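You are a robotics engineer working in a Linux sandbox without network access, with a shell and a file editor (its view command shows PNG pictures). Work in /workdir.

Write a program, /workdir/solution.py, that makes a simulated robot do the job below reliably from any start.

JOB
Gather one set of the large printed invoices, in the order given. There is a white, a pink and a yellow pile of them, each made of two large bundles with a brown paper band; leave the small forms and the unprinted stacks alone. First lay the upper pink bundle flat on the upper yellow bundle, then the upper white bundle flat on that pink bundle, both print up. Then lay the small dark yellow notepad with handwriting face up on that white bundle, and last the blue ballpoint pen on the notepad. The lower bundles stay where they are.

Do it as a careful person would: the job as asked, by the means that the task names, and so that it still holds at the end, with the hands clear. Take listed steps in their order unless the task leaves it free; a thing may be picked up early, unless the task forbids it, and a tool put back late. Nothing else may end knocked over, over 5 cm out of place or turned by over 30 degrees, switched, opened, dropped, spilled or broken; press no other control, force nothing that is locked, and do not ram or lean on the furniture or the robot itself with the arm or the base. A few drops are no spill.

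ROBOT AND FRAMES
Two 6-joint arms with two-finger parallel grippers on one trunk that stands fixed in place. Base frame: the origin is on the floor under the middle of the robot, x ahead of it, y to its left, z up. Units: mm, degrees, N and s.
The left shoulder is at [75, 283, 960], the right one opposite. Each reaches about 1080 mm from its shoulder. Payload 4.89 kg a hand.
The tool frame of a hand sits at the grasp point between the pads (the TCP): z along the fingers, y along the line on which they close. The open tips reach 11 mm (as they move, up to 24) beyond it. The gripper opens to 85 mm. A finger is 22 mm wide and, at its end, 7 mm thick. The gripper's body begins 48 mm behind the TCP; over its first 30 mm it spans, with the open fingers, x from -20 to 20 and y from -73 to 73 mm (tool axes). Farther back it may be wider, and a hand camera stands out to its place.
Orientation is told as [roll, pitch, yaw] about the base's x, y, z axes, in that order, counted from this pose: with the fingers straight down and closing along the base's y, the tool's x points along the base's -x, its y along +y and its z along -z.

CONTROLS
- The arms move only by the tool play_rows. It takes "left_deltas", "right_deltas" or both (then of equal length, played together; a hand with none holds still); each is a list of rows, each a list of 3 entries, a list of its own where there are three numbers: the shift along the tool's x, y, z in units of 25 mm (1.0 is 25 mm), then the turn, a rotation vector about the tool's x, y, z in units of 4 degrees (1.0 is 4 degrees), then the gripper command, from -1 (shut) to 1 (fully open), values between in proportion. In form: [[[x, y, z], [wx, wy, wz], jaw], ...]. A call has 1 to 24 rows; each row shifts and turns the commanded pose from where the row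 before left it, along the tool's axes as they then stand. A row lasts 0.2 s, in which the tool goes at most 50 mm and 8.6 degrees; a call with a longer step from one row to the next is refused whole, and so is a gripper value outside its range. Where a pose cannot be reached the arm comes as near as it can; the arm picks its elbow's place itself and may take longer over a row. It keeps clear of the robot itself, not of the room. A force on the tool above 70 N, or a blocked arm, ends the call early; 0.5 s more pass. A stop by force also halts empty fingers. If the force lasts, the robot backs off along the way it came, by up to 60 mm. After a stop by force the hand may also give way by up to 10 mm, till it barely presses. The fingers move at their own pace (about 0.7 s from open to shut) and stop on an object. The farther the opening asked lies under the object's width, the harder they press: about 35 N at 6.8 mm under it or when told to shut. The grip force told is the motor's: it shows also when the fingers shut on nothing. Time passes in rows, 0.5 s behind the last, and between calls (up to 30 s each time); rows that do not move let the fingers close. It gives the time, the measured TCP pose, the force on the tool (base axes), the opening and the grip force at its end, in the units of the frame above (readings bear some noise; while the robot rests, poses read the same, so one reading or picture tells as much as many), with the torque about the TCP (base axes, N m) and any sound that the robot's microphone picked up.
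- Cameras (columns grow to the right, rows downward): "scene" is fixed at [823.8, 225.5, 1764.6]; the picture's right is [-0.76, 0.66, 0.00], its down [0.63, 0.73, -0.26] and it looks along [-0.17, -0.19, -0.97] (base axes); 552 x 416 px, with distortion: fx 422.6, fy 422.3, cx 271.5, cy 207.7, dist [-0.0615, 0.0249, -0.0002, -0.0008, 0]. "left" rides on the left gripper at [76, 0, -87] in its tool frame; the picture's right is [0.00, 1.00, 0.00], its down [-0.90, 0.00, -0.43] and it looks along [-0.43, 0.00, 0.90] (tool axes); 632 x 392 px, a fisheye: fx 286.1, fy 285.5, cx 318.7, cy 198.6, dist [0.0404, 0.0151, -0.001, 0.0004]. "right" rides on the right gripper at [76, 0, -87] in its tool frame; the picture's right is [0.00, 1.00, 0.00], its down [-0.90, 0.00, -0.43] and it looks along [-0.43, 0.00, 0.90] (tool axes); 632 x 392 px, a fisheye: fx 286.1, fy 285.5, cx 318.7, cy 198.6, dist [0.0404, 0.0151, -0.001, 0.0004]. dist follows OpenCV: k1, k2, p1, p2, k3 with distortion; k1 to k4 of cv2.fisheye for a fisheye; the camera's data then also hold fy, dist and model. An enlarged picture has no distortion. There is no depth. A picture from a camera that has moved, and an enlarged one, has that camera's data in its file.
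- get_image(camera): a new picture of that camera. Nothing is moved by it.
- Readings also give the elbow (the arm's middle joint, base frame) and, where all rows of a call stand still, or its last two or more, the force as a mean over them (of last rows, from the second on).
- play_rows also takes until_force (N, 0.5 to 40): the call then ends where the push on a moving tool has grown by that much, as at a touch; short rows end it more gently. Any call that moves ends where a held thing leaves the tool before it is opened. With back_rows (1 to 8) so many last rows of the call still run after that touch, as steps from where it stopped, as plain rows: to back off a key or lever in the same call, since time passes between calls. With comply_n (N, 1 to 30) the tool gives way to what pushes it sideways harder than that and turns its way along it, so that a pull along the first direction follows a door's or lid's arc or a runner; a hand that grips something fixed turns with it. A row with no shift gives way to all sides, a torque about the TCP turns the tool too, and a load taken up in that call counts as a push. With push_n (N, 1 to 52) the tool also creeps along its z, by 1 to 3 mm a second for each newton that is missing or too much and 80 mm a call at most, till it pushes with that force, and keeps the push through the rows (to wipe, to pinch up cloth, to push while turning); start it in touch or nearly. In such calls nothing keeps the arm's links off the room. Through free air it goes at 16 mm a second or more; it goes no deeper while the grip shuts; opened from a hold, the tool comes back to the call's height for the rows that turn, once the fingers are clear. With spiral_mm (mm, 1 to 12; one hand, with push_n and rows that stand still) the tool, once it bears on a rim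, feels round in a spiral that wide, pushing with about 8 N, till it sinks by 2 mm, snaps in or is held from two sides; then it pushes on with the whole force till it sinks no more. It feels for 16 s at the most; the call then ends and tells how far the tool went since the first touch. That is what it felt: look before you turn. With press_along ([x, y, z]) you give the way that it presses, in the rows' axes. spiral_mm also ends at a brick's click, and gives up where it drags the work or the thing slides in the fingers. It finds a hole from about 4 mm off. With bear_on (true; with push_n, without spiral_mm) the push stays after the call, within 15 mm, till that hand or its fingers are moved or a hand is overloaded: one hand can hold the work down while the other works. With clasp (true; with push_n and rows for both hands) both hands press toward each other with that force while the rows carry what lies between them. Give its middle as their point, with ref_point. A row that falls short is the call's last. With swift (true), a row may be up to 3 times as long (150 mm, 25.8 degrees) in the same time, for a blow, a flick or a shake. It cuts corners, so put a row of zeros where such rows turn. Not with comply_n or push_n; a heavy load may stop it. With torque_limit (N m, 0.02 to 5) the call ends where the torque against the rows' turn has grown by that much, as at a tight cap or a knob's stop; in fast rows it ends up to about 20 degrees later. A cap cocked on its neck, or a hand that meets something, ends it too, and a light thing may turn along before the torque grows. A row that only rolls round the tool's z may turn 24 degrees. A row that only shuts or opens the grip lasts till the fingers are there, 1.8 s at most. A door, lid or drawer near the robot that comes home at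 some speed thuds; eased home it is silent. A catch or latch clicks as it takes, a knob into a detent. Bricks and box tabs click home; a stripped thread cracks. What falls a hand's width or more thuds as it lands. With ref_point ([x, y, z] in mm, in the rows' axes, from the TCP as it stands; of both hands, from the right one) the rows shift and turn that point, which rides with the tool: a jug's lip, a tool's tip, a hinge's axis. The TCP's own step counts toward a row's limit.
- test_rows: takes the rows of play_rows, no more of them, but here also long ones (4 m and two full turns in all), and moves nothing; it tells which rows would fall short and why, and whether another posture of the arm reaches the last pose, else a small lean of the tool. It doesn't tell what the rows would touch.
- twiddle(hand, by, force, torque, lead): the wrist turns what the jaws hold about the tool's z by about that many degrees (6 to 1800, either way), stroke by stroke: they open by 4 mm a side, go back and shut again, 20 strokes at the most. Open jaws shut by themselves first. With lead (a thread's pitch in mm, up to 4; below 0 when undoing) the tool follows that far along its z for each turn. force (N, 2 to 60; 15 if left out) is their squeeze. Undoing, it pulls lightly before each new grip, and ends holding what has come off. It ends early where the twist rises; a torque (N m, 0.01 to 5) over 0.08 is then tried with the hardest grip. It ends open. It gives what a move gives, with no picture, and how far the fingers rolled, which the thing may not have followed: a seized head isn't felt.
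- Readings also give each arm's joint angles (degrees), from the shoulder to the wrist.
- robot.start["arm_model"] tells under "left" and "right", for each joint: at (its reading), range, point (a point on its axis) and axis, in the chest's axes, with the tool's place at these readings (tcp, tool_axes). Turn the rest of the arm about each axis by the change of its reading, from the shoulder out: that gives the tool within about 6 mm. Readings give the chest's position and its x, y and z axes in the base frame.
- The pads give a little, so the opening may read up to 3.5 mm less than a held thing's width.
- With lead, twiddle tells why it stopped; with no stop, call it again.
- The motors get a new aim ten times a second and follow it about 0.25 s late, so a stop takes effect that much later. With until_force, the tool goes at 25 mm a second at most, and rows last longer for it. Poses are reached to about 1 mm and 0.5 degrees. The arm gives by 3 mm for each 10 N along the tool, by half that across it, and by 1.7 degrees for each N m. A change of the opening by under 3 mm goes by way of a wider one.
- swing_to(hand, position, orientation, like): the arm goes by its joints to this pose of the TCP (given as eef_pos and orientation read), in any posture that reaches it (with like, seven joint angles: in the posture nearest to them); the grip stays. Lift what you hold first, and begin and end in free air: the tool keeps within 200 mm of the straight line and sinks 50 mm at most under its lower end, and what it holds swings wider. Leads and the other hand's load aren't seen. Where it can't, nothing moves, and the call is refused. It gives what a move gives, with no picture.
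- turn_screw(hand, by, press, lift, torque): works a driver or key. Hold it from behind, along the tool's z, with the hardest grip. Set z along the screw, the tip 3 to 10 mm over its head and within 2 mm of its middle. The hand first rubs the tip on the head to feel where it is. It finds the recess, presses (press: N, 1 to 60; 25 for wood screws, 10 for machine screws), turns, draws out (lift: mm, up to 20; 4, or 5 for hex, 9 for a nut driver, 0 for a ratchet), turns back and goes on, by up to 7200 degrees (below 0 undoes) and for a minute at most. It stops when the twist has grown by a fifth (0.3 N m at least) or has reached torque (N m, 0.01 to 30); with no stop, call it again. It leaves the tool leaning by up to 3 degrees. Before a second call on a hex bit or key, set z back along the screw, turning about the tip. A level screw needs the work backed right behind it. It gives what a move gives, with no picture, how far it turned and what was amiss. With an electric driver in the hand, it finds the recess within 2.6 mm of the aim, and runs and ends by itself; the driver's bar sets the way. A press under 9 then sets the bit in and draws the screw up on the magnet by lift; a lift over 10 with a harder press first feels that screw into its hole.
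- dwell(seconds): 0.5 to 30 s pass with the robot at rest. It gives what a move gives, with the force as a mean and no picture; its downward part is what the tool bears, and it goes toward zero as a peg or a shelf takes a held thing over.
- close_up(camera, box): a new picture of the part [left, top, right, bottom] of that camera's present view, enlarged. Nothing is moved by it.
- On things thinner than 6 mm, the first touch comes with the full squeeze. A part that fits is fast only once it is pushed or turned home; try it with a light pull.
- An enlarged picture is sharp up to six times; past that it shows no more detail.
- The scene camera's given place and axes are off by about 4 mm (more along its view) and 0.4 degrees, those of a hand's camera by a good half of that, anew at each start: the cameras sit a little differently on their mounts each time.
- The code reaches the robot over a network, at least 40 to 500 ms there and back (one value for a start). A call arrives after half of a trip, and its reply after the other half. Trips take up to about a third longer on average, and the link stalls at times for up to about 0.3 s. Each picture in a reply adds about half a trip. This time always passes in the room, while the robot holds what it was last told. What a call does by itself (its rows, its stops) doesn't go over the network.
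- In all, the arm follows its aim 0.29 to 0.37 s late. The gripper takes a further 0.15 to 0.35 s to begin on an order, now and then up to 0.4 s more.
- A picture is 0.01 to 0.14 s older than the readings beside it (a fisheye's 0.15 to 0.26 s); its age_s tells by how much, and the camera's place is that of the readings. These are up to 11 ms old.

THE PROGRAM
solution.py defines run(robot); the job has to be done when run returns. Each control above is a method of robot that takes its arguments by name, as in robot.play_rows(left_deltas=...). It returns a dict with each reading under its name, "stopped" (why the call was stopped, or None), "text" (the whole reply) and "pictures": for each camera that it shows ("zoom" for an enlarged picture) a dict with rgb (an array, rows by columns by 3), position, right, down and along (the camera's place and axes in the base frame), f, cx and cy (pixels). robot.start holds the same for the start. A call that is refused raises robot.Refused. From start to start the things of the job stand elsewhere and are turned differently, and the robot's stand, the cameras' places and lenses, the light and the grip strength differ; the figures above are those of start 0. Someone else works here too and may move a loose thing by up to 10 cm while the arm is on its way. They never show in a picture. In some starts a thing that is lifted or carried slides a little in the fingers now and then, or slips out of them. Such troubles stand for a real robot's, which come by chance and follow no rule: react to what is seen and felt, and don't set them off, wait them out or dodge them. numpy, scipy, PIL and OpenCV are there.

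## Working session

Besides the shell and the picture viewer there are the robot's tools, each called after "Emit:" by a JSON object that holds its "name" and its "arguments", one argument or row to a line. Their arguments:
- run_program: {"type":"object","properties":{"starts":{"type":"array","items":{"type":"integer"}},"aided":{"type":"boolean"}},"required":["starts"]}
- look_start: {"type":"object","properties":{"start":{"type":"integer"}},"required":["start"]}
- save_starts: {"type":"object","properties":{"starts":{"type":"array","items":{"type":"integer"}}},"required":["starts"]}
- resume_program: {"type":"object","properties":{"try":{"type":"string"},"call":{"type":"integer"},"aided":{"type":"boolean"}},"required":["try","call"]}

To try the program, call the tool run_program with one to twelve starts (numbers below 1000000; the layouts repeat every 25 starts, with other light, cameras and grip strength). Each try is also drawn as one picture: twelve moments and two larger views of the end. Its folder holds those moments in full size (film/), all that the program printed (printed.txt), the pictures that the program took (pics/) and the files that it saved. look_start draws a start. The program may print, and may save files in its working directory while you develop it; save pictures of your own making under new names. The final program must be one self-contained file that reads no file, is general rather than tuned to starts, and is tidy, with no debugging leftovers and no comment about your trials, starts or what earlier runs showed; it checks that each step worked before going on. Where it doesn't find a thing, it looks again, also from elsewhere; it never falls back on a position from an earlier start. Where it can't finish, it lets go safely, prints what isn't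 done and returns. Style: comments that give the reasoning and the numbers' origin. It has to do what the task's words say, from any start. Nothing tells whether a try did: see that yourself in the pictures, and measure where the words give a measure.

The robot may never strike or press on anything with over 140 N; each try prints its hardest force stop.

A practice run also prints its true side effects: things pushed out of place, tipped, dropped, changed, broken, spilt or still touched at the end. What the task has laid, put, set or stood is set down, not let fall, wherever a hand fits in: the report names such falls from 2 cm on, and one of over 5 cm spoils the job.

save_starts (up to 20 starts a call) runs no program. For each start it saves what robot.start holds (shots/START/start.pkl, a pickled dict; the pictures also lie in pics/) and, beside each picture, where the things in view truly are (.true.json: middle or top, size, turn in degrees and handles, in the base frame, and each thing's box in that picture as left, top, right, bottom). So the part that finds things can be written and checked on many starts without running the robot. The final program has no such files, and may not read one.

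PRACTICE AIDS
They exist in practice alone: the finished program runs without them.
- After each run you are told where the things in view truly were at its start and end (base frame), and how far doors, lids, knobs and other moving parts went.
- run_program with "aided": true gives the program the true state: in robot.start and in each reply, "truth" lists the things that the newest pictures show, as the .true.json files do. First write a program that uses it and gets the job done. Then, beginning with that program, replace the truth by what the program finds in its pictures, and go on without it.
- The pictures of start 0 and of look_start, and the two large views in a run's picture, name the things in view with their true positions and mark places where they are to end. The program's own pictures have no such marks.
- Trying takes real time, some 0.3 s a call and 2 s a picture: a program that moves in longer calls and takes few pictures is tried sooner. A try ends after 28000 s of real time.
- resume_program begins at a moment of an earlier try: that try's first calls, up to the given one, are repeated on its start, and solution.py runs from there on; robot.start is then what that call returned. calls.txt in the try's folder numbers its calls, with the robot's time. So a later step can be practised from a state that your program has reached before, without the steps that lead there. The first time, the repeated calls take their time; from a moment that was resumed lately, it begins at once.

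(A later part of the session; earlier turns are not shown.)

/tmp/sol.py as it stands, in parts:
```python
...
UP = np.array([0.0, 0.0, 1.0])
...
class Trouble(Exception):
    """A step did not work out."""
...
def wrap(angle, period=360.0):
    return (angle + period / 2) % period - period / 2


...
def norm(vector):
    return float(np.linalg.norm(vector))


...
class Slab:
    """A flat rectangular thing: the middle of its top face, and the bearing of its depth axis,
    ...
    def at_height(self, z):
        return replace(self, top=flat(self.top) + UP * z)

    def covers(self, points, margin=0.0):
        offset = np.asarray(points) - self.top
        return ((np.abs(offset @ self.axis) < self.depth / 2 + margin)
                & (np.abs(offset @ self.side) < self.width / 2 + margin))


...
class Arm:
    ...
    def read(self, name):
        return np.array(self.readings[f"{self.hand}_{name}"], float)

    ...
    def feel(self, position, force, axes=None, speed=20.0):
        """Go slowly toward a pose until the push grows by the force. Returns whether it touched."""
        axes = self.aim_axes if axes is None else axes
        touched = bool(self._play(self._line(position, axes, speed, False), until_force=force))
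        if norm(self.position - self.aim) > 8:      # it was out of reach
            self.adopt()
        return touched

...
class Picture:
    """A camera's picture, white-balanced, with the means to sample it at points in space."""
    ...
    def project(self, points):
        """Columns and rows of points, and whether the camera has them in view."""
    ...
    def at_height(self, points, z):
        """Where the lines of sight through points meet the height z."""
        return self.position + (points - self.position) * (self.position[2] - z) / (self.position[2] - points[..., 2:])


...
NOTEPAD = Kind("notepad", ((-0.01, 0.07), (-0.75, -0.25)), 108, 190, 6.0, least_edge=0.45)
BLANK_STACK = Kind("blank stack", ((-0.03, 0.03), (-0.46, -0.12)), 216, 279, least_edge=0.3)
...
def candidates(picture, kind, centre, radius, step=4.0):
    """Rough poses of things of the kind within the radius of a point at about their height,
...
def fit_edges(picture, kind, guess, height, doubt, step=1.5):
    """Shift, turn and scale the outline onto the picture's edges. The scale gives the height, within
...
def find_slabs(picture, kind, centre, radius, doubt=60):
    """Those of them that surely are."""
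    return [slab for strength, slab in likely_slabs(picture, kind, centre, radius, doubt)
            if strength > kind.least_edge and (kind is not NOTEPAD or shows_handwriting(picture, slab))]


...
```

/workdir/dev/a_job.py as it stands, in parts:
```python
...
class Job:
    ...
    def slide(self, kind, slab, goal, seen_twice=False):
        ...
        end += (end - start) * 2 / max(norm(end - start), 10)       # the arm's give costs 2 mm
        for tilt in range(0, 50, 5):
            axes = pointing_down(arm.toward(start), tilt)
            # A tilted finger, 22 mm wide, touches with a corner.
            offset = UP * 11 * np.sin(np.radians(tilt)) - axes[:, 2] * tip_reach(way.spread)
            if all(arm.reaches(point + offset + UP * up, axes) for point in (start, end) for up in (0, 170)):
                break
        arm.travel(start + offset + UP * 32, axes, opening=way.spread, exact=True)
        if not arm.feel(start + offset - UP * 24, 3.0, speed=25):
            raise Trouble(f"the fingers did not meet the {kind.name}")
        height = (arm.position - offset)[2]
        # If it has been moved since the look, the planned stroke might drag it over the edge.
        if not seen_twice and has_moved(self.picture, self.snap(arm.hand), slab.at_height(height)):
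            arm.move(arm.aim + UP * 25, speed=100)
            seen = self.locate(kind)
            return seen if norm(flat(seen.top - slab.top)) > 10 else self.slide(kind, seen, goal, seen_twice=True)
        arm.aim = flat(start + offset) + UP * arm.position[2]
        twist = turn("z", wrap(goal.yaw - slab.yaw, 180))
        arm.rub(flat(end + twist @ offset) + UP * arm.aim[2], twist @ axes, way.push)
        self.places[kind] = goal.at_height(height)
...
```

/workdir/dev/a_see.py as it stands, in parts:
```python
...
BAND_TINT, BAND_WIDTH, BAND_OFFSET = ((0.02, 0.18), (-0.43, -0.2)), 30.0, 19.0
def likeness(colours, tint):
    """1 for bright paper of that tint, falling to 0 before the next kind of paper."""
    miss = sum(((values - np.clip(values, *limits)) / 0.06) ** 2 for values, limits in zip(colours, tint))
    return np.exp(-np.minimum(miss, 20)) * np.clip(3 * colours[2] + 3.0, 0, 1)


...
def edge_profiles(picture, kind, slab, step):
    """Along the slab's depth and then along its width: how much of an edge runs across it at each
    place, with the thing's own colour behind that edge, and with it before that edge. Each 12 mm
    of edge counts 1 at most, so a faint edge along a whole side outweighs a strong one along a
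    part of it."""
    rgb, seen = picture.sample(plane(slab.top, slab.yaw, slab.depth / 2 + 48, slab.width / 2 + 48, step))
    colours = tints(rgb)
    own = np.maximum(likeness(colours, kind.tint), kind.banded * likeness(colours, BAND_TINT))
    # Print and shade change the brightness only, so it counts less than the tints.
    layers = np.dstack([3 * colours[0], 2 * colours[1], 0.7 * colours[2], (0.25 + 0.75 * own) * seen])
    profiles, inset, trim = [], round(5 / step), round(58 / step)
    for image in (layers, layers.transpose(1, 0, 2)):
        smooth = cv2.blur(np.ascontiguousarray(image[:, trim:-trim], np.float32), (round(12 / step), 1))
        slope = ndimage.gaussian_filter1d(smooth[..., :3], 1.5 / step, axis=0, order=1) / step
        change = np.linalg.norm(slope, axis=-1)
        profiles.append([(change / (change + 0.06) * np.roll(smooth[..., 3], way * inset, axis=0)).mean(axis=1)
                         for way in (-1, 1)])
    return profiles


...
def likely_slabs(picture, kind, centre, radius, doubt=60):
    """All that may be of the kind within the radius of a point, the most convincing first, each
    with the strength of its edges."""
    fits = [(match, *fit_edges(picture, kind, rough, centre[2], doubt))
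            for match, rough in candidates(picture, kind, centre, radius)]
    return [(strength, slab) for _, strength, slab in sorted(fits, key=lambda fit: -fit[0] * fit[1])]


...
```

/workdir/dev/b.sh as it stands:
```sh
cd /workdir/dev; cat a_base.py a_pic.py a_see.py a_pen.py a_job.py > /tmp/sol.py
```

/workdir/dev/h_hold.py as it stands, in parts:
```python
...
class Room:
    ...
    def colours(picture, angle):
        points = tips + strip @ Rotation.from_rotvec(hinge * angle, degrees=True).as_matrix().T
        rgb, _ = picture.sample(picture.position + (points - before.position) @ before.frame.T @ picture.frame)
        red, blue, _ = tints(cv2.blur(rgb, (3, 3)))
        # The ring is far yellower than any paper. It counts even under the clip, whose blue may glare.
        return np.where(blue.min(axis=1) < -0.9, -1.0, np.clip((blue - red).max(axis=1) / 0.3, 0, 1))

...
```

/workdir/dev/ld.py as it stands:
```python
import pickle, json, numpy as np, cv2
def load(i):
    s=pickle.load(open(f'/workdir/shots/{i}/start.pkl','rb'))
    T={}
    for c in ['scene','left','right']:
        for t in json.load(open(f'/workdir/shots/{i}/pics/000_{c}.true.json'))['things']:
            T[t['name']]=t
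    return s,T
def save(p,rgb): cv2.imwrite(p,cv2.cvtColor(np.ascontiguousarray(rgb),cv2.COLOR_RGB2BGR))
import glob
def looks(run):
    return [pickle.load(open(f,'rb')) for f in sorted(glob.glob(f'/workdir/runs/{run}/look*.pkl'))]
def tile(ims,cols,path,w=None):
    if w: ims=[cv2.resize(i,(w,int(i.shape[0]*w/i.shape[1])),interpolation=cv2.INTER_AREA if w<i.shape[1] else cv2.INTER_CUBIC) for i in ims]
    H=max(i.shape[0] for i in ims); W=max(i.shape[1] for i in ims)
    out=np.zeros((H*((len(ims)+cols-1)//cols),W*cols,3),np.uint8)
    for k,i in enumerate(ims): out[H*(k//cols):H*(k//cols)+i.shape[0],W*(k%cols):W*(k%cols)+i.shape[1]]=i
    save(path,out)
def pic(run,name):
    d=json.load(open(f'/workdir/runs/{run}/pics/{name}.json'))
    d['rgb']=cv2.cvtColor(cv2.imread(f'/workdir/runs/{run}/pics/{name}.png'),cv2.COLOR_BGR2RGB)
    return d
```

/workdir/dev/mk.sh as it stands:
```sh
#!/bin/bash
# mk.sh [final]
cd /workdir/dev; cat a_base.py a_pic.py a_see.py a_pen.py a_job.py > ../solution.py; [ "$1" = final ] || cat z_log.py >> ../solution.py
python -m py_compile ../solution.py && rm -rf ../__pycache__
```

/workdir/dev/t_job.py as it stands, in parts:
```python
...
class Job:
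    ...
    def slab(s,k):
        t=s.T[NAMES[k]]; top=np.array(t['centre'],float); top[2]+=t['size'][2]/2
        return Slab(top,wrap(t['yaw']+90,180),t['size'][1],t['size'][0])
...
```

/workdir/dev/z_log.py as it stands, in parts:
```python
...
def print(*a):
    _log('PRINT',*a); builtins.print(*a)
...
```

View /workdir/dev/v.png

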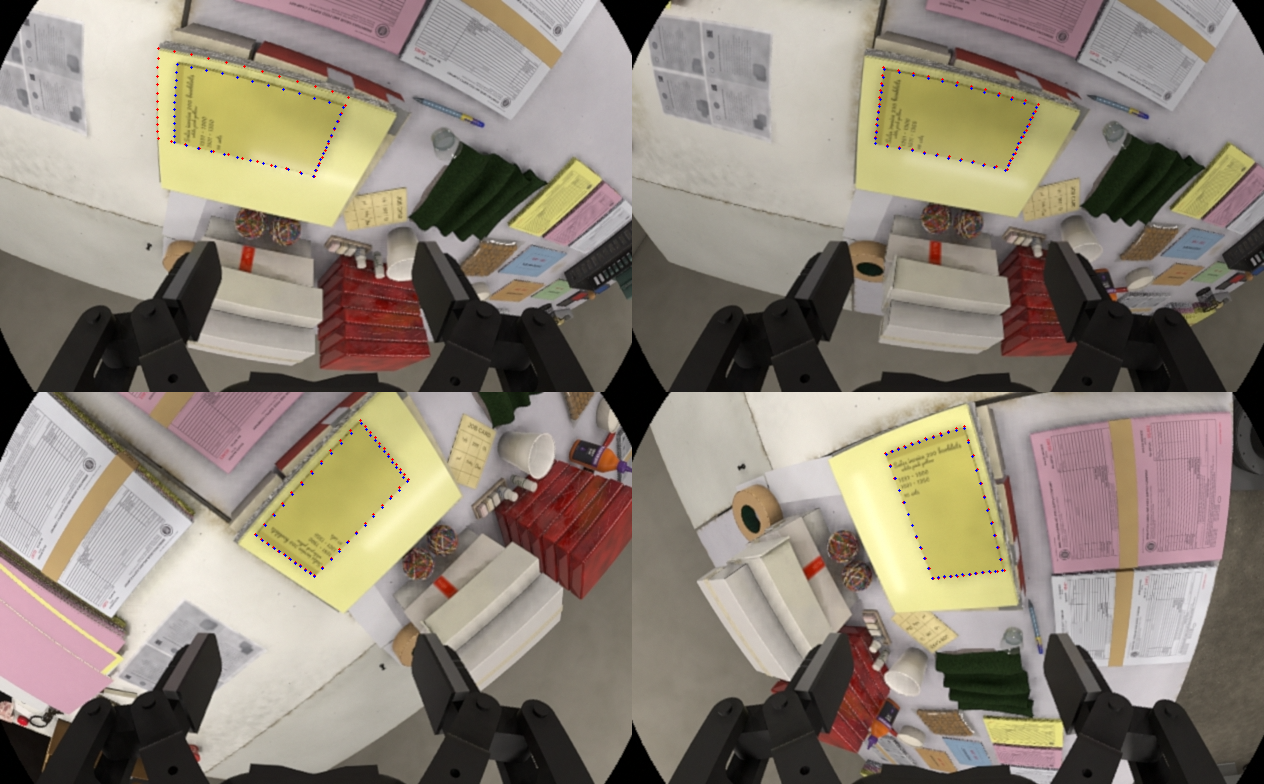

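```bash
cd /workdir/dev && sed -n 50,100p bench.py; cat mkres.py; cat /tmp/setup.py; cat /tmp/body7.py
```

```text
    w=np.array(t['centre'])+[0,0,0 if k=='pen' else t['size'][2]/2]; yaw=t['yaw']+(180 if k=='pen' else 90)
    if cam=='scene': res=find(P,K[k],[780,0,766 if k=='pen' else 800],600)
    else:
        if P.sample(plane(w,yaw,K[k].depth/2,K[k].width/2,5))[1].mean()<0.7: return None
        res=find(P,K[k],w,190)
    return (k,cam,i,'')+judge(P,K[k],res,list(w)+[yaw],25 if cam=='scene' else 12)
def report(R):
    from collections import Counter
    R=[r for r in R if r]
    for key in sorted({r[:2] for r in R},key=str):
        c=Counter(r[4] for r in R if r[:2]==key); print(key,dict(c),' '.join(f'{str(r[2]).replace("_start","/")}:{r[3]}'+(str(r[5]).replace(' ','') if r[4]=='BAD' else '') for r in R if r[:2]==key and r[4]!='ok')[:int(os.environ.get('W',150))])
if __name__=='__main__':
    kinds=os.environ.get('KINDS','pink bundle,white bundle,yellow bundle,notepad,pen,blank stack').split(',')
    N=int(os.environ.get('N',12)); t0=time.time()
    with Pool(2) as p:
        if sys.argv[1]=='looks':
            C=look_cases(); rng=np.random.default_rng(int(os.environ.get('SEED',0))); jobs=[]
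            for light in eval(os.environ.get('L','[(0,0),(0,0.22),(0,-0.2),(1.15,0),(1.25,0)]')):
                for k in kinds:
                    cs=[c for c in C if c[2]==k]; jobs+=[(cs[j],light) for j in rng.permutation(len(cs))[:N]]
            report(p.map(do_look,jobs,4))
        else:
            ids=eval(os.environ['IDS']) if 'IDS' in os.environ else sorted(map(int,os.listdir('../shots')))
            report(p.map(do_shot,[(i,cam,k) for i in ids for cam in sys.argv[2].split(',') for k in kinds if k in TN],4))
    print('%.0f s'%(time.time()-t0))
# generic resume harness:  mkres.py START FILE  (FILE holds the body of run(); job, S(), sh are there)
import sys,numpy as np,subprocess,textwrap
from ld import *
i=int(sys.argv[1]); s,T=load(i%25)
sh=np.array(T['yellow notepad']['centre'][:2])-[925,51]
subprocess.run(['/workdir/dev/mk.sh'])
am={h:{k:np.array(v).tolist() for k,v in m.items()} for h,m in s['arm_model'].items()}
open('/workdir/solution.py','a').write(f'''
def run(robot):
    robot.start.update(robot.dwell(seconds=0.5)); robot.start['arm_model']={{h:{{k:np.array(v) for k,v in m.items()}} for h,m in {am}.items()}}
    robot.start['chest position']=np.array([0,0,960.])
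    job=Job(robot); sh=np.array({sh.tolist()}+[0])
    S=lambda p,y,k:Slab(np.array(p,float),y,k.depth,k.width)
'''+textwrap.indent(open(sys.argv[2]).read(),'    '))
job.guide,job.carrier=job.arms if HAND_=='left' else job.arms[::-1]
job.left_behind=[S(np.array([697,14,772])+sh,1,PINK),S(np.array([700,240,772.5])+sh,0,PINK)]
job.places[NOTEPAD]=S(np.array([690,-262,811.6])+sh,-5,NOTEPAD)
job.supports=job.left_behind+[S(np.array([688,-261,783])+sh,-5,PINK),S(np.array([688,-261,806])+sh,-5,PINK),S(np.array([1000,1,839])+sh,1.5,BLANK_STACK),job.places[NOTEPAD]]
def truth(tag=''):
    r=robot.get_image(camera=job.guide.hand)
    for t in r.get('truth',[]):
        if 'pen' in t['name'].split(): _log(tag,'TRUE',t['centre'],t['yaw'],t.get('tilt'),_st(job.guide),'tips',job.guide.position+job.guide.axes[:,2]*24)
HAND_='left'
job.guide,job.carrier=job.arms if HAND_=='left' else job.arms[::-1]
job.left_behind=[S(np.array([697,14,772])+sh,1,PINK),S(np.array([700,240,772.5])+sh,0,PINK)]
job.places[NOTEPAD]=S(np.array([690,-262,811.6])+sh,-5,NOTEPAD)
job.supports=job.left_behind+[S(np.array([688,-261,783])+sh,-5,PINK),S(np.array([688,-261,806])+sh,-5,PINK),S(np.array([1000,1,839])+sh,1.5,BLANK_STACK),job.places[NOTEPAD]]
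def truth(tag=''):
    r=robot.get_image(camera=job.guide.hand)
    for t in r.get('truth',[]):
        if 'pen' in t['name'].split(): _log(tag,'TRUE',t['centre'],t['yaw'],t.get('tilt'),_st(job.guide),'tips',job.guide.position+job.guide.axes[:,2]*24)
job.places[PEN]=Slab(np.array([1044.,132,766.]),0,137,10)
job.persist(job.lay_pen,PEN,NOTEPAD); job.withdraw()
```

```bash
cd /workdir/dev && for r in ../runs/0{13,14,17,29,42,43}_start*; do l=$(grep 'support_of (notepad' $r/log.txt | awk -F'S\\(\\[' '{print $2}' | cut -c1-24 | tr '\n' '|' | cut -c1-110); echo "$(basename $r) $(grep -c 'has_moved True' $r/log.txt) $l"; done
```

```text
013_start40 0 972.  102.7 844. ] 0.0))|
013_start41 0 974.4  49.4 846. ] -0.3)|
013_start42 0 922.5   0.5 847. ] 0.0))|
013_start43 0 920.6  96.9 844. ] 0.3))|
013_start44 0 915.9  52.7 850. ] 0.0))|
013_start45 0 921.1  97.3 851. ] 0.0))|
013_start46 0 922.4  53.  846. ] 0.0))|
013_start47 0 923.2  99.5 845. ] 0.0))|
014_start13 0 922.3 100.9 850. ] 0.3))|908.2  99.6 845.1] 1.2))|
014_start18 0 923.7  99.  850. ] 0.0))|907.2  99.9 845.2] 1.2))|
014_start20 0 930.6 107.3 818. ] 0.0))|923.3 100.5 847. ] 0.3))|905.9 100.7 845. ] 0.9))|
014_start31 0 874.2  98.5 848. ] 0.0))|860.  97. 845.] 1.2)) ->|
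014_start35 0 972.6 100.  845. ] 0.0))|1005.2   30.8  845. ] -0|953.3  30.  845. ] 0.9))|
014_start9 0 920.   51.7 847. ] 0.0))|936.1  -5.2 845.1] 1.2))|904.6  -6.5 845.1] 1.5))|
017_start50 0 922.6  50.  847. ] 0.3))|906.1  47.9 845.1] 1.2))|
017_start51 0 919.9  48.9 850. ] 0.0))|906.5  48.  845. ] 0.9))|
017_start52 0 872.7   1.6 852. ] 0.0))|855.8  -2.  845.1] 1.2))|862.9  -3.5 845.2] 2.1))|
017_start54 0 922.1  -3.9 848. ] 0.0))|904.1  -8.3 845.1] 2.4))|
017_start55 1 923.6  47.  845. ] 0.0))|905.7  42.7 845. ] 0.9))|
017_start57 0 970.8  -3.5 842. ] -0.3)|947.7  -8.  845.2] 0.0))|
017_start58 0 969.1  52.1 848. ] -0.3)|950.8  50.  845. ] 1.5))|
017_start59 1 922.3  49.7 847. ] 0.0))|901.7  47.1 845.1] -0.9)|
029_start81 0 877.8 100.7 844. ] 0.0))|859.   94.8 845.1] 2.1))|
029_start85 0 975.9  99.8 845. ] 0.0))|958.9  97.6 845.2] 2.1))|
029_start86 0 968.9  49.8 847. ] 0.0))|951.2  48.7 845.1] 2.1))|
029_start87 0 924.5  -0.6 846. ] 0.0))|905.6  -4.9 845.1] 2.1))|
042_start160 0 968.1  99.5 846. ] 0.0))|950.4  95.9 845. ] -3.0)|
042_start162 0 923.2  -0.8 843. ] 0.0))|901.9  -4.7 845. ] 0.9))|
042_start175 0 923.7  50.  842. ] 0.0))|906.9  46.8 845. ] 0.6))|
042_start176 0 924.4  48.4 849. ] 0.0))|909.3  45.7 845.1] 1.5))|
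042_start177 0 869.4   0.7 850. ] 0.0))|852.4  -0.9 845.2] 0.6))|
042_start178 0 925.3 102.3 842. ] 0.0))|905.8 100.4 845.1] 0.0))|
042_start181 0 874.7  99.6 846. ] 0.0))|857.1  95.8 844.9] 0.6))|
042_start183 0 972.1  48.4 845. ] 0.0))|954.6  45.9 845.2] -0.3)|
043_start179 0 924.7  -0.2 843. ] -0.3)|904.6  -6.  845.2] 1.2))|
043_start180 1 924.1  49.3 848. ] -0.3)|962.4   1.7 848. ] 0.6))|907.7   1.3 845.1] 0.9))|
043_start182 0 971.3  -1.9 848. ] -0.3)|954.2  -4.2 845.1] 0.9))|
043_start184 1 922.3  50.5 847. ] -0.3)|963.7  18.6 848. ] 0.6))|906.3  16.8 844.8] 1.5))|
043_start200 1 922.7  50.2 846. ] 0.0))|930.  -39.1 882. ] 2.1))|931.8 -32.4 882. ] 2.4))|935.4 -43.6 885. ] 2.4))|929.5 -40.
043_start202 0 873.8   4.5 841. ] -0.3)|854.3  -0.3 845. ] 0.9))|
043_start207 0 973.1   0.6 848. ] -0.3)|955.7  -0.1 844.9] 0.9))|
043_start208 0 976.5  48.2 844. ] 0.0))|957.6  45.3 844.9] 0.3))|
```

```bash
cd /workdir/dev && cat > q2.py <<'E'
# synthetic: notepad pasted at other places on the blank stack.  q2.py make | q2.py test
import sys,os,re,time; sys.path.insert(0,'/tmp')
os.environ['OMP_NUM_THREADS']='1'; os.environ['OPENBLAS_NUM_THREADS']='1'
from ld import *
import sol; from sol import *
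from multiprocessing import Pool
cv2.setNumThreads(1)
num=lambda s:[float(x) for x in re.findall(r'-?\d+\.?\d*',s)]
def bases():
    out=[]
    for run in sorted(os.listdir('../runs')):
        if run[:3] not in('013','014','017','029','042','043'): continue
        shots=[float(l.split()[1]) for l in open(f'../runs/{run}/calls.txt') if 'get_image' in l]
        names=sorted(f[:-4] for f in os.listdir(f'../runs/{run}/pics') if f.endswith('.png') and not f.startswith('000'))
        for l in open(f'../runs/{run}/log.txt'):
            m=re.match(r'(\d+) support_of \(notepad, S(.*)\) -> \(S(.*)',l)
            if m:
                n=[n for n,t in zip(names,shots) if t>int(m[1])-0.5][0]
                if abs(num(m[2])[2]-845)<8: out.append((run,n,num(m[2])[:4],num(m[3])[:4]))
                break
    return out
def rays(d,z):
    h,w=d['rgb'].shape[:2]; uv=np.dstack(np.meshgrid(np.arange(w),np.arange(h))).reshape(-1,1,2).astype(np.float64)
    K=np.array([[d['f'],0,d['cx']],[0,d['fy'],d['cy']],[0,0,1]])
    xy=cv2.fisheye.undistortPoints(uv,K,np.array(d['dist'],float)).reshape(h,w,2)
    v=np.dstack([xy,np.ones((h,w))])@np.array([d['right'],d['down'],d['along']]); p=np.array(d['position'])
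    t=(z-p[2])/np.minimum(v[...,2],-1e-3); return p+v*t[...,None]
def soft(s,pts,m):
    o=pts-s.top; e=np.minimum(s.depth/2+m-np.abs(o@s.axis),s.width/2+m-np.abs(o@s.side)); return np.clip(e/2+0.5,0,1)[...,None]
def synth(b,dx,dy,dyaw):
    run,n,pad,st=b; d=pic(run,n); P=Picture(d,True); im=d['rgb'].astype(np.float32)
    old=Slab(P.at_height(np.array(pad[:3]),845.),pad[3],108,190); stack=Slab(P.at_height(np.array(st[:3]),839.),st[3],216,279)
    p5,p9=rays(d,845.),rays(d,839.)
    vis=stack.covers(p9,-10)&~old.covers(p5,14)&P.project(p9)[2]
    o=(p9-stack.top)/100; A=np.dstack([o[...,0]*0+1,o[...,0],o[...,1]])
    fill=A@np.linalg.lstsq(A[vis],im[vis],rcond=None)[0]
    grey=np.median(im[vis],0)[1]*np.array([0.62,0.6,0.6])*np.median(im[vis],0)[0]/np.median(im[vis],0)[1]
    ms=soft(stack,p9,0); back=fill*ms+grey*(1-ms); mo=soft(old,p5,7); out=im*(1-mo)+back*mo
    new=Slab(old.top+[dx,dy,0],old.yaw+dyaw,108,190); o=p5-new.top
    src=old.top+(o@new.axis)[...,None]*old.axis+(o@new.side)[...,None]*old.side
    u,v,_=P.project(np.clip(src,-3000,3000)); tex=cv2.remap(im,u.astype(np.float32),v.astype(np.float32),cv2.INTER_LINEAR)
    mn=soft(new,p5,0); d['rgb']=np.clip(out*(1-mn)+tex*mn+np.random.default_rng(0).normal(0,1,im.shape),0,255).astype(np.uint8)
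    return d,old,new,stack
def case(a):
    d,old,new,stack=synth(*a); P=Picture(d,True)
    r=find_slabs(P,NOTEPAD,old.top,190)
    if not r: return 'miss',0,0
    e=norm(P.at_height(r[0].top,845)-new.top); dz=r[0].top[2]-845
    if e>6 or abs(dz)>12 or abs(wrap(r[0].yaw-new.yaw,180))>3: return 'BAD',round(e),round(dz)
    s=[s for s in find_slabs(P,BLANK_STACK,r[0].top-UP*6,190,0) if s.covers(r[0].top)]
    if not s: return 'nostack',0,0
    e=norm(P.at_height(s[0].top,839)-stack.top)
    return ('ok' if e<10 and abs(wrap(s[0].yaw-stack.yaw,180))<3 else 'BADstack'),round(e),round(dz)
def jobs(N,seed):
    B=bases(); rng=np.random.default_rng(seed); J=[]
    while len(J)<N:
        dx,dy=rng.uniform(0,100),rng.uniform(-100,20)
        if 30<np.hypot(dx,dy)<100: J.append((B[len(J)%len(B)],round(dx),round(dy),round(rng.normal(0,3))))
    return J
if __name__=='__main__':
    J=jobs(int(os.environ.get('N',80)),int(os.environ.get('SEED',0)))
    if sys.argv[1]=='make': tile([synth(*J[int(i)])[0]['rgb'] for i in sys.argv[2:]],3,'v.png',420)
    else:
        t=time.time()
        with Pool(2) as p: R=p.map(case,J,2)
        from collections import Counter; print(Counter(r[0] for r in R),'%.0f s'%(time.time()-t))
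        for i,(j,r) in enumerate(zip(J,R)):
            if r[0]!='ok': print(i,j[0][0],j[1:],r)
E
python q2.py make 0 5 10 15 20 25 && N=160 python q2.py test
```

```text
Counter({'ok': 151, 'BAD': 9}) 203 s
6 017_start58 (69, -22, -3) ('BAD', 46, 12)
7 017_start59 (39, -84, 2) ('BAD', 18, 10)
10 029_start86 (57, -61, 4) ('BAD', 33, 34)
62 017_start58 (71, -5, 3) ('BAD', 52, -4)
63 017_start59 (32, -4, -2) ('BAD', 14, -3)
78 043_start182 (73, -66, -1) ('BAD', 47, 34)
111 043_start208 (26, -81, 2) ('BAD', 9, 12)
122 029_start86 (68, -33, -1) ('BAD', 42, 28)
134 043_start182 (76, -26, -3) ('BAD', 54, 18)
```

```bash
cd /workdir/dev && cat > q3.py <<'E'
from q2 import *
J=jobs(160,int(os.environ.get('SEED',0))); ims=[]
for i in sys.argv[1:]:
    d,old,new,stack=synth(*J[int(i)]); P=Picture(d,True); im=d['rgb'].copy()
    fits=[(match,rough,*fit_edges(P,NOTEPAD,rough,845,60)) for match,rough in candidates(P,NOTEPAD,old.top,190)]
    print(i,'true',new.top.round(),[(round(float(m),2),P.at_height(r.top,845).round().tolist(),r.yaw,round(float(s),2),P.at_height(x.top,845).round().tolist(),round(x.top[2])) for m,r,s,x in fits[:2]])
    r=find_slabs(P,NOTEPAD,old.top,190)
    for s,col in [(x,(255,0,0)) for x in r[:1]]:
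        c=np.array([s.top+s.axis*a*s.depth/2+s.side*b*s.width/2 for a,b in ((1,1),(1,-1),(-1,-1),(-1,1),(1,1))])
        u,v,_=P.project(np.concatenate([np.linspace(c[i],c[i+1],12) for i in range(4)]))
        for a,b in zip(u,v): cv2.circle(im,(int(round(a)),int(round(b))),1,col,-1)
    ims.append(im[:280,130:530])
tile(ims,3,'v.png')
E
python q3.py 6 7 10 62 63 78 111 122 134
```

```text
6 true [1040.   31.  845.] [(0.99, [999.0, 29.0, 845.0], 0, 0.54, [994.0, 37.0, 845.0], 857), (0.82, [1042.0, -30.0, 845.0], 42, 0.15, [1091.0, -19.0, 845.0], 838)]
7 true [963. -34. 845.] [(1.0, [950.0, -35.0, 845.0], 0, 0.59, [946.0, -40.0, 845.0], 855), (0.81, [996.0, 43.0, 845.0], -42, 0.16, [1012.0, 18.0, 845.0], 864)]
10 true [1027.  -11.  845.] [(0.93, [986.0, -20.0, 845.0], 6, 0.47, [1000.0, -29.0, 845.0], 879), (0.8, [1041.0, 43.0, 845.0], -42, 0.17, [1065.0, 16.0, 845.0], 870)]
62 true [1042.   48.  845.] [(1.0, [1001.0, 40.0, 845.0], 6, 0.51, [991.0, 45.0, 845.0], 841), (0.83, [1043.0, -79.0, 845.0], -90, 0.47, [1044.0, -75.0, 845.0], 875)]
63 true [956.  46. 845.] [(1.0, [942.0, 43.0, 845.0], 0, 0.6, [942.0, 46.0, 845.0], 842), (0.84, [1000.0, -35.0, 845.0], 48, 0.17, [1012.0, -1.0, 845.0], 863)]
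78 true [1046.  -67.  845.] [(0.96, [1005.0, -69.0, 845.0], 0, 0.46, [1001.0, -82.0, 845.0], 879), (0.74, [1071.0, -114.0, 845.0], 66, 0.26, [1047.0, -100.0, 845.0], 872)]
111 true [1002.  -33.  845.] [(0.96, [1008.0, -44.0, 845.0], 0, 0.63, [998.0, -41.0, 845.0], 857), (0.74, [1046.0, 44.0, 845.0], -48, 0.19, [1062.0, 12.0, 845.0], 860)]
122 true [1038.   17.  845.] [(0.95, [994.0, 14.0, 845.0], 0, 0.5, [998.0, 29.0, 845.0], 873), (0.82, [1048.0, -32.0, 845.0], 48, 0.16, [1090.0, -19.0, 845.0], 845)]
134 true [1049.  -27.  845.] [(0.96, [1006.0, -22.0, 845.0], 0, 0.49, [996.0, -19.0, 845.0], 863), (0.79, [1045.0, -133.0, 845.0], -90, 0.48, [1047.0, -130.0, 845.0], 874)]
```

View /workdir/dev/v.png

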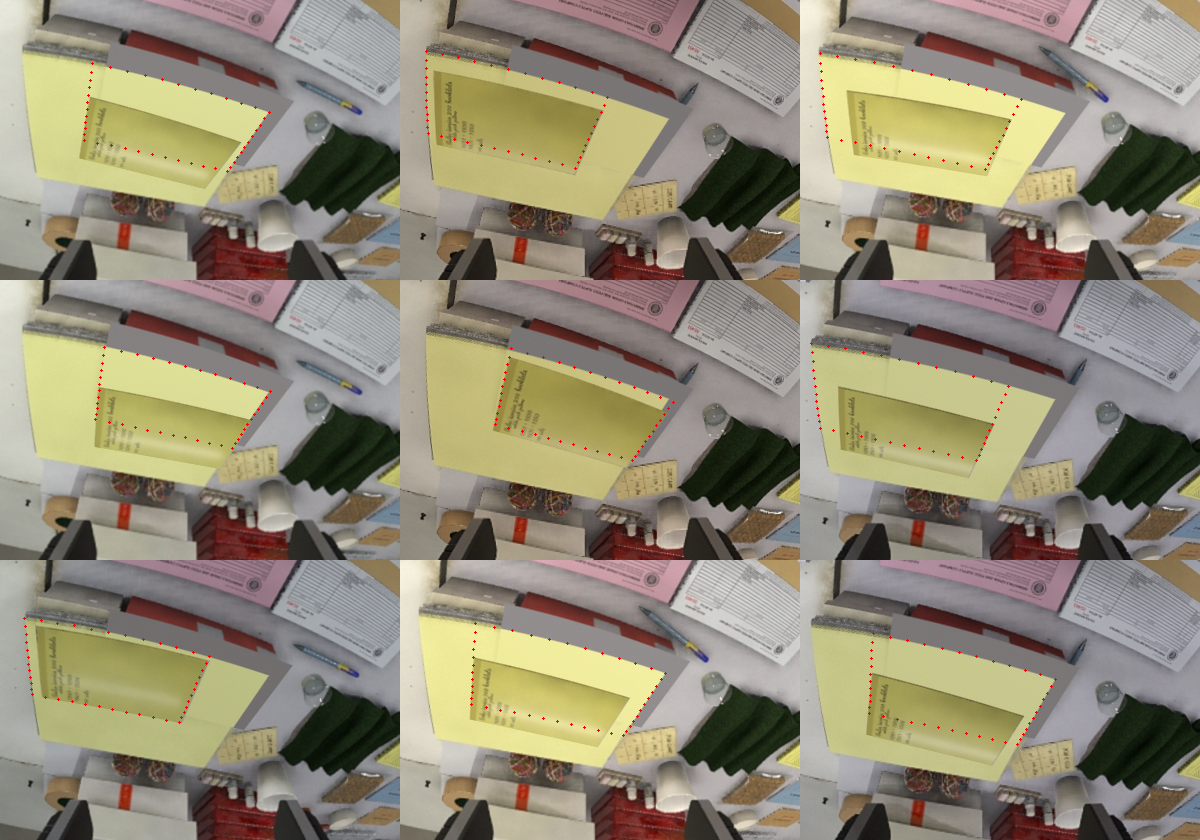

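```bash
cd /workdir/dev && python - <<'E'
s=open('q2.py').read()
s=s.replace("src=old.top+(o@new.axis)[...,None]*old.axis","al=o@new.axis; al=np.where(al>10,20-al,al); src=old.top+al[...,None]*old.axis")
s=s.replace("mn=soft(new,p5,0); d['rgb']=np.clip(out*(1-mn)+tex*mn+","mn=soft(new,p5,0); out=out*(1-mn)+tex*mn; g=np.random.default_rng(abs(dx*100+dy)); glare=g.choice([0,0.15,0.3])*np.exp(-(((p9-stack.top)@stack.axis-g.uniform(-80,80))/22)**2-(((p9-stack.top)@stack.side-g.uniform(-60,60))/110)**2)[...,None]*np.maximum(ms,mn)\n    lv=np.median(im[vis],0)[1]; out=lv*(np.maximum(out/lv,0)**2.2+glare)**(1/2.2); d['rgb']=np.clip(out+")
s=s.replace("if 30<np.hypot(dx,dy)<100:","if 30<np.hypot(dx,dy)<100 and (dx<55 or dy<-65 or rng.random()<0.4):")
open('q2.py','w').write(s)
E
N=160 python q2.py test; python q2.py make 1 6 11 16 21 26
```

```text
Counter({'ok': 157, 'BAD': 2, 'miss': 1}) 195 s
8 029_start81 (32, -29, 2) ('BAD', 11, 27)
10 029_start86 (83, -6, 0) ('BAD', 43, -3)
80 043_start200 (88, 7, 3) ('miss', 0, 0)
```

View /workdir/dev/v.png

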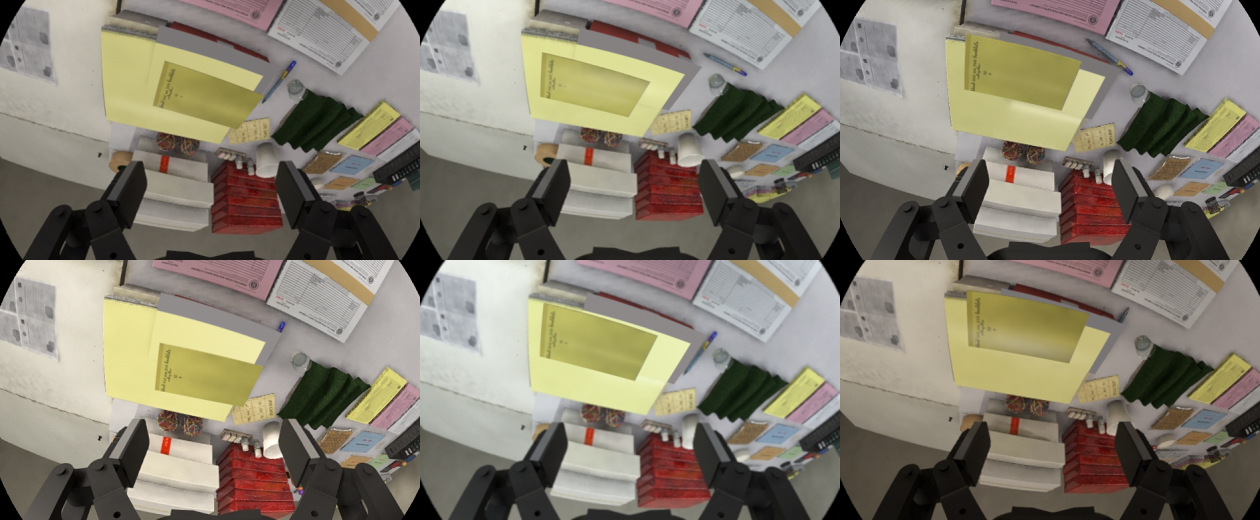

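```bash
cd /workdir/dev && cp a_see.py /tmp/a_see_043.py && cp a_job.py /tmp/a_job_043.py && cat > q4.py <<'E'
from q2 import *
def f(a):
    n,z=a; P=Picture(pic('043_start200',n),True); r=likely_slabs(P,NOTEPAD,np.array([930,-30,z*1.]),190)
    return '%.2f:%d'%(r[0][0],r[0][1].top[2])
N=[f'{i}_right' for i in (136,138,149,159,170,180,190,200)]
with Pool(2) as p:
    for z in (845,882,800): print(z,p.map(f,[(n,z) for n in N]))
E
python q4.py; KINDS=notepad N=40 python bench.py looks
python - <<'E'
s=open('a_see.py').read()
s=s.replace('''    own = np.maximum(likeness(colours, kind.tint), kind.banded * likeness(colours, BAND_TINT))
''','''    own = np.maximum(likeness(colours, kind.tint), kind.banded * likeness(colours, BAND_TINT))
    if kind is NOTEPAD:
        # The blank stack's edges may run close by. Its yellow is paler, by 0.45 in the logarithm of blue.
        pallor, margin = colours[1] + colours[2], round(58 / step)
        own *= np.clip((np.median(pallor[margin:-margin, margin:-margin]) + 0.5 - pallor) / 0.3, 0.3, 1)
''')
open('a_see.py','w').write(s)
E
sh b.sh; python q4.py; KINDS=notepad N=40 python bench.py looks
```

```text
845 ['0.54:877', '0.57:848', '0.56:848', '0.57:850', '0.56:848', '0.56:848', '0.57:849', '0.56:849']
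882 ['0.58:878', '0.60:882', '0.60:882', '0.61:884', '0.60:885', '0.60:885', '0.61:884', '0.60:885']
800 ['0.46:846', '0.48:848', '0.48:846', '0.49:847', '0.48:848', '0.49:846', '0.49:849', '0.48:848']
('notepad', (0, -0.2)) {'ok': 39, 'BAD': 1} 013/44:139_right(12.5,0.6,-31)
('notepad', (0, 0)) {'ok': 40} 
('notepad', (0, 0.22)) {'ok': 38, 'miss': 2} 013/44:127_right 013/47:161_left
('notepad', (1.15, 0)) {'ok': 36, 'miss': 4} 013/47:161_left 013/43:133_left 013/44:127_right 014/31:185_left
('notepad', (1.25, 0)) {'ok': 37, 'miss': 2, 'BAD': 1} 013/47:161_left 013/44:139_right(12.9,0.9,-32) 013/44:127_right
79 s
845 ['0.52:846', '0.56:848', '0.56:848', '0.57:850', '0.56:848', '0.56:848', '0.57:849', '0.55:848']
882 ['0.48:847', '0.52:849', '0.53:849', '0.56:849', '0.53:850', '0.53:849', '0.55:849', '0.53:850']
800 ['0.45:846', '0.47:847', '0.48:846', '0.49:847', '0.47:848', '0.49:846', '0.49:849', '0.47:848']
('notepad', (0, -0.2)) {'ok': 39, 'BAD': 1} 013/44:139_right(12.5,0.6,-31)
('notepad', (0, 0)) {'ok': 40} 
('notepad', (0, 0.22)) {'ok': 38, 'miss': 2} 013/44:127_right 013/47:161_left
('notepad', (1.15, 0)) {'ok': 37, 'miss': 3} 013/47:161_left 013/44:127_right 014/31:185_left
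('notepad', (1.25, 0)) {'ok': 37, 'miss': 2, 'BAD': 1} 013/47:161_left 013/44:139_right(12.8,0.6,-32) 013/44:127_right
100 s
```

```bash
cd /workdir/dev && python - <<'E'
s=open('a_job.py').read()
old='''        if not arm.feel(start + offset - UP * 24, 3.0, speed=25):
            raise Trouble(f"the fingers did not meet the {kind.name}")
        height = (arm.position - offset)[2]
'''
new='''        if not arm.feel(start + offset - UP * 60, 3.0, speed=25):
            raise Trouble(f"the fingers did not meet the {kind.name}")
        height = (arm.position - offset)[2]
        if height < start[2] - 20:
            # The outline may have taken the edges of what lies under it; the next look starts from here.
            self.places[kind] = replace(slab, top=self.picture.at_height(slab.top, height))
            raise Trouble(f"the {kind.name} is not as high as it looked")
'''
assert old in s
open('a_job.py','w').write(s.replace(old,new))
E
sh b.sh; N=160 python q2.py test; N=160 SEED=1 python q2.py test
```

```text
Counter({'ok': 158, 'BAD': 1, 'miss': 1}) 173 s
10 029_start86 (83, -6, 0) ('BAD', 43, -2)
80 043_start200 (88, 7, 3) ('miss', 0, 0)
Counter({'ok': 159, 'miss': 1}) 188 s
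99 042_start176 (53, -56, 0) ('miss', 0, 0)
```

```bash
cd /workdir && for s in 179 180 182 184 202 207 208; do echo "== $s"; awk '/inspect_pen/{f=1} f' runs/043_start$s/log.txt | grep 'inspect_pen\|tow\|nudge\|plan_pen\|tipping\|PRINT\|!!\|STOPPED' | cut -c1-150; done; grep -n -B6 -A12 'held thing' runs/043_start202/log.txt | cut -c1-170 | head -50
```

```text
== 179
392 inspect_pen (S([ 688.  -314.2  811.6] -3.6)) -> S([935.4 151.2 765.8] 172.0) h888 
392 tow () -> (G(c0.49 gap11 [882.  158.7 787. ] al-40 tilt35 lean0), [-178.2   25.1    0. ], 17.7) 
447 inspect_pen (S([ 688.  -314.2  811.6] -3.6)) -> S([755.5 178.  777.5] 172.0) h861 
447 plan_pen G(c0.02 gap64 [751.3 178.6 798.3] al0 tilt10 lean0) ([ 683.4 -309.7  849.4], z[0.19, -0.19, -0.96])
467 tipping 0
472 tipping 0
504 PRINT The set is gathered.
== 180
404 inspect_pen (S([ 694.6 -262.6  811.6] -4.8)) -> S([941.4 210.5 765.9] 177.0) h888 
404 tow () -> (G(c0.52 gap15 [887.7 215.7 788.2] al-40 tilt35 lean-6), [-199.7   10.5    0. ], 17.7) 
457 inspect_pen (S([ 694.6 -262.6  811.6] -4.8)) -> S([741.7 218.8 777.6] -182.0) h861 
457 plan_pen G(c0.00 gap72 [741.7 218.8 796.9] al0 tilt0 lean0) ([ 690.1 -262.3  847.9], z[0.21, -0.02, -0.98])
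475 tipping 0
480 tipping -3
510 PRINT The set is gathered.
== 182
335 inspect_pen (S([ 741.5 -316.   811.5] -4.2)) -> S([975.3 134.9 765.8] 0.0) h888 
335 tow () -> (G(c1.66 gap2 [921.3 139.8 788.9] al-40 tilt35 lean-12), [-180.    0.    0.], 17.7) 
335 nudge () -> ([969.1 136.1 798.8], z[0.25, -0.17, -0.95], [ 0. 20.  0.]) 
374 inspect_pen (S([ 741.5 -316.   811.5] -4.2)) -> S([975.5 145.8 765.8] 0.0) h888 
374 tow () -> (G(c0.80 gap8 [921.6 148.2 788.1] al-40 tilt35 lean-6), [-180.    0.    0.], 17.7) 
421 inspect_pen (S([ 741.5 -316.   811.5] -4.2)) -> S([793.  146.2 777.5] 0.0) h861 
421 plan_pen G(c0.06 gap51 [809.3 146.2 799.1] al8 tilt-20 lean0) ([ 734.9 -300.3  850. ], z[0.23, -0.32, -0.92])
437 tipping 0
441 tipping 0
471 PRINT The set is gathered.
== 184
382 inspect_pen (S([ 692.1 -261.6  811.7] -6.0)) -> S([927.8 183.7 765.7] -2.0) h888 
382 tow () -> (G(c0.92 gap6 [874.1 190.5 788.9] al-40 tilt35 lean-12), [-179.9    6.3    0. ], 17.9) 
432 inspect_pen (S([ 692.1 -261.6  811.7] -6.0)) -> S([747.  190.7 777.6] -1.3) h861 
432 plan_pen G(c0.00 gap74 [747.  190.7 796.9] al0 tilt0 lean0) ([ 687.6 -261.1  848. ], z[0.21, -0.02, -0.98])
449 tipping 0
454 tipping 0
483 PRINT The set is gathered.
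== 202
344 inspect_pen (S([ 638.2 -309.4  811.7] -6.9)) -> S([878.8 134.4 765.9] -179.0) h888 
344 tow () -> (G(c2.35 gap1 [824.8 138.4 789. ] al-40 tilt35 lean-12), [-180.    -3.1    0. ], 17.7) 
344 nudge () -> ([878.8 135.6 796.7], z[0.0, -0.17, -0.98], [-0.3 20.   0. ]) 
387 inspect_pen (S([ 638.2 -309.4  811.7] -6.9)) -> S([877.7 137.6 765.9] -180.0) h888 
387 tow () -> (G(c1.20 gap7 [823.8 142.5 789. ] al-40 tilt35 lean-12), [-180.   -0.    0.], 17.7) 
436 inspect_pen (S([ 638.2 -309.4  811.7] -6.9)) -> S([696.8 135.1 777.6] -180.0) h861 
436 plan_pen G(c0.00 gap48 [696.8 135.1 796.9] al0 tilt0 lean0) ([ 633.7 -308.8  848. ], z[0.21, -0.02, -0.98])
454 tipping 0
458 STOPPED stopped in row 15 (left hand): the held thing left the tool; the commanded pose is now the measured one left p[664.  -55.6 860.8] F[-0.3 -
458 PRINT the left hand did not get to [664. -61. 861.] (stopped in row 15 (left hand): the held thing left the tool; the commanded pose is now the me
500 inspect_pen (S([ 638.2 -309.4  811.7] -6.9)) -> S([682.5  13.1 777.2] 116.0) h861 
500 plan_pen G(c0.00 gap42 [682.5  13.1 796.5] al0 tilt0 lean0) ([ 638.2 -309.4  846. ], z[0.0, 0.0, -1.0])
516 tipping 0
522 tipping 0
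552 PRINT The set is gathered.
== 207
328 inspect_pen (S([ 742.6 -314.7  811.7] -4.5)) -> S([975.9 132.5 765.8] 0.7) h888 
328 tow () -> (G(c1.78 gap2 [921.9 136.8 788.9] al-40 tilt35 lean-12), [-180.    -2.1    0. ], 17.7) 
328 nudge () -> ([969.7 133.7 798.8], z[0.26, -0.17, -0.95], [-0.2 20.   0. ]) 
366 inspect_pen (S([ 742.6 -314.7  811.7] -4.5)) -> S([976.3 143.4 765.8] 0.3) h888 
366 tow () -> (G(c0.75 gap9 [922.3 145.5 788.1] al-40 tilt35 lean-6), [-180.   -1.    0.], 17.7) 
413 inspect_pen (S([ 742.6 -314.7  811.7] -4.5)) -> S([794.6 136.3 777.5] 0.0) h861 
413 plan_pen G(c0.06 gap46 [810.9 136.3 799.1] al8 tilt-20 lean0) ([ 736.1 -298.9  850.2], z[0.23, -0.32, -0.92])
429 tipping 0
433 tipping 0
462 PRINT The set is gathered.
== 208
366 inspect_pen (S([ 740.  -267.4  811.5] -3.9)) -> S([922.2 258.2 766. ] 90.0) h888 
366 tow () -> (G(c0.65 gap7 [920.  218.2 786.4] al40 tilt0 lean6), [ -0. -20.   0.], 6.0) 
409 inspect_pen (S([ 740.  -267.4  811.5] -3.9)) -> S([921.5 238.4 766. ] 90.0) h888 
409 tow () -> (G(c0.67 gap7 [921.5 208.6 786.1] al-32 tilt-5 lean0), [ -0. -20.   0.], 6.0) 
456 inspect_pen (S([ 740.  -267.4  811.5] -3.9)) -> S([920.3 219.5 766. ] 90.0) h888 
456 tow () -> (G(c1.06 gap4 [918.1 217.4 787.2] al0 tilt-5 lean6), [10. 20.  0.], 6.0) 
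456 nudge () -> ([918.1 223.5 798.5], z[0.17, -0.17, -0.97], [10. -0.  0.]) 
494 inspect_pen (S([ 740.  -267.4  811.5] -3.9)) -> S([930.8 218.7 766. ] 90.0) h888 
494 plan_pen G(c0.89 gap7 [930.8 217.  787.3] al-8 tilt-15 lean0) ([ 735.  -268.7  849.8], z[0.18, -0.27, -0.94])
518 tipping 0
522 tipping 0
552 PRINT The set is gathered.
154-436 plan_pen G(c0.00 gap48 [696.8 135.1 796.9] al0 tilt0 lean0) ([ 633.7 -308.8  848. ], z[0.21, -0.02, -0.98])
155-449 feel ([696.8 135.1 791.9], 3.0) -> True left p[697.3 133.4 796.1] F[ 0.9 -0.2  1.9] M[-0.04, 0.03, 0.02] w19.5
156-451 set_jaws (0.0) -> 9.6 left p[697.3 133.5 796.2] F[0.5 0.9 0.4] M[0.0, 0.01, -0.02] w9.6
157-451 check_hold (left, pen) -> None left p[697.3 133.5 796.2] F[0.5 0.9 0.4] M[0.0, 0.01, -0.02] w9.6
158-454 check_hold (left, pen) -> None left p[697.3 133.4 860.3] F[-0.7 -0.4  0. ] M[0.0, 0.02, 0.0] w9.6
159-454 tipping 0
160:458 STOPPED stopped in row 15 (left hand): the held thing left the tool; the commanded pose is now the measured one left p[664.  -55.6 860.8] F[-0.3 -0.3 -0.1] M[-0.0
161-left_eef_pos: [664.0, -55.6, 860.8]
162-left_orientation: [11.5, -0.4, -93.5]
163-left_force: [-0.3, -0.3, -0.1]
164-left_moment: [-0.02, -0.03, -0.02]
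165-left_grip_width: 0.0
166-left_grasp_force: 33.0
167-left_joint angles: [29.7, 41.3, 0.0, 79.4, 131.2, 94.7, -64.2]
168-left_elbow: [298.3, 273.0, 1277.0]
169-right
170:458 PRINT the left hand did not get to [664. -61. 861.] (stopped in row 15 (left hand): the held thing left the tool; the commanded pose is now the measured one)
171-461 set_jaws (30.0) -> 30.1 left p[664.1 -55.2 860.8] F[ 0.4  0.1 -0.1] M[0.02, 0.02, -0.01] w30.1
172-470 withdraw () -> None 
173-474 spot (, pen, [669.3 -55.5 777.2], 190) -> S([680.9  11.8 777.2] 116.0) 
174-476 spot (, pen, [680.9  11.8 777.2], 130) -> S([680.5  10.9 777.2] 116.0) 
175-487 spot (, pen, [680.5  10.9 777.2], 190) -> S([684.3  14.6 777.2] 116.0) 
176-493 spot (, pen, [684.3  14.6 777.2], 30) -> S([678.2  11.8 777.2] 116.0) 
177-500 spot (, pen, [684.3  14.6 777.2], 30) -> S([685.1  13.  777.2] 116.0) 
178-500 inspect_pen (S([ 638.2 -309.4  811.7] -6.9)) -> S([682.5  13.1 777.2] 116.0) h861 
179-500 plan_pen G(c0.00 gap42 [682.5  13.1 796.5] al0 tilt0 lean0) ([ 638.2 -309.4  846. ], z[0.0, 0.0, -1.0])
180-511 feel ([682.5  13.1 791.5], 3.0) -> True right p[680.5  13.3 796.1] F[-0.7  0.1  0.3] M[0.0, -0.02, 0.0] w20.0
181-513 set_jaws (0.0) -> 9.6 right p[680.5  13.3 796.2] F[ 0.7 -0.3  0.3] M[0.03, -0.02, -0.03] w9.6
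182-513 check_hold (right, pen) -> None right p[680.5  13.3 796.2] F[ 0.7 -0.3  0.3] M[0.03, -0.02, -0.03] w9.6
```

```bash
cd /workdir && dev/mk.sh && awk 'length>120' dev/a_*.py
```

```text
(no output)
```

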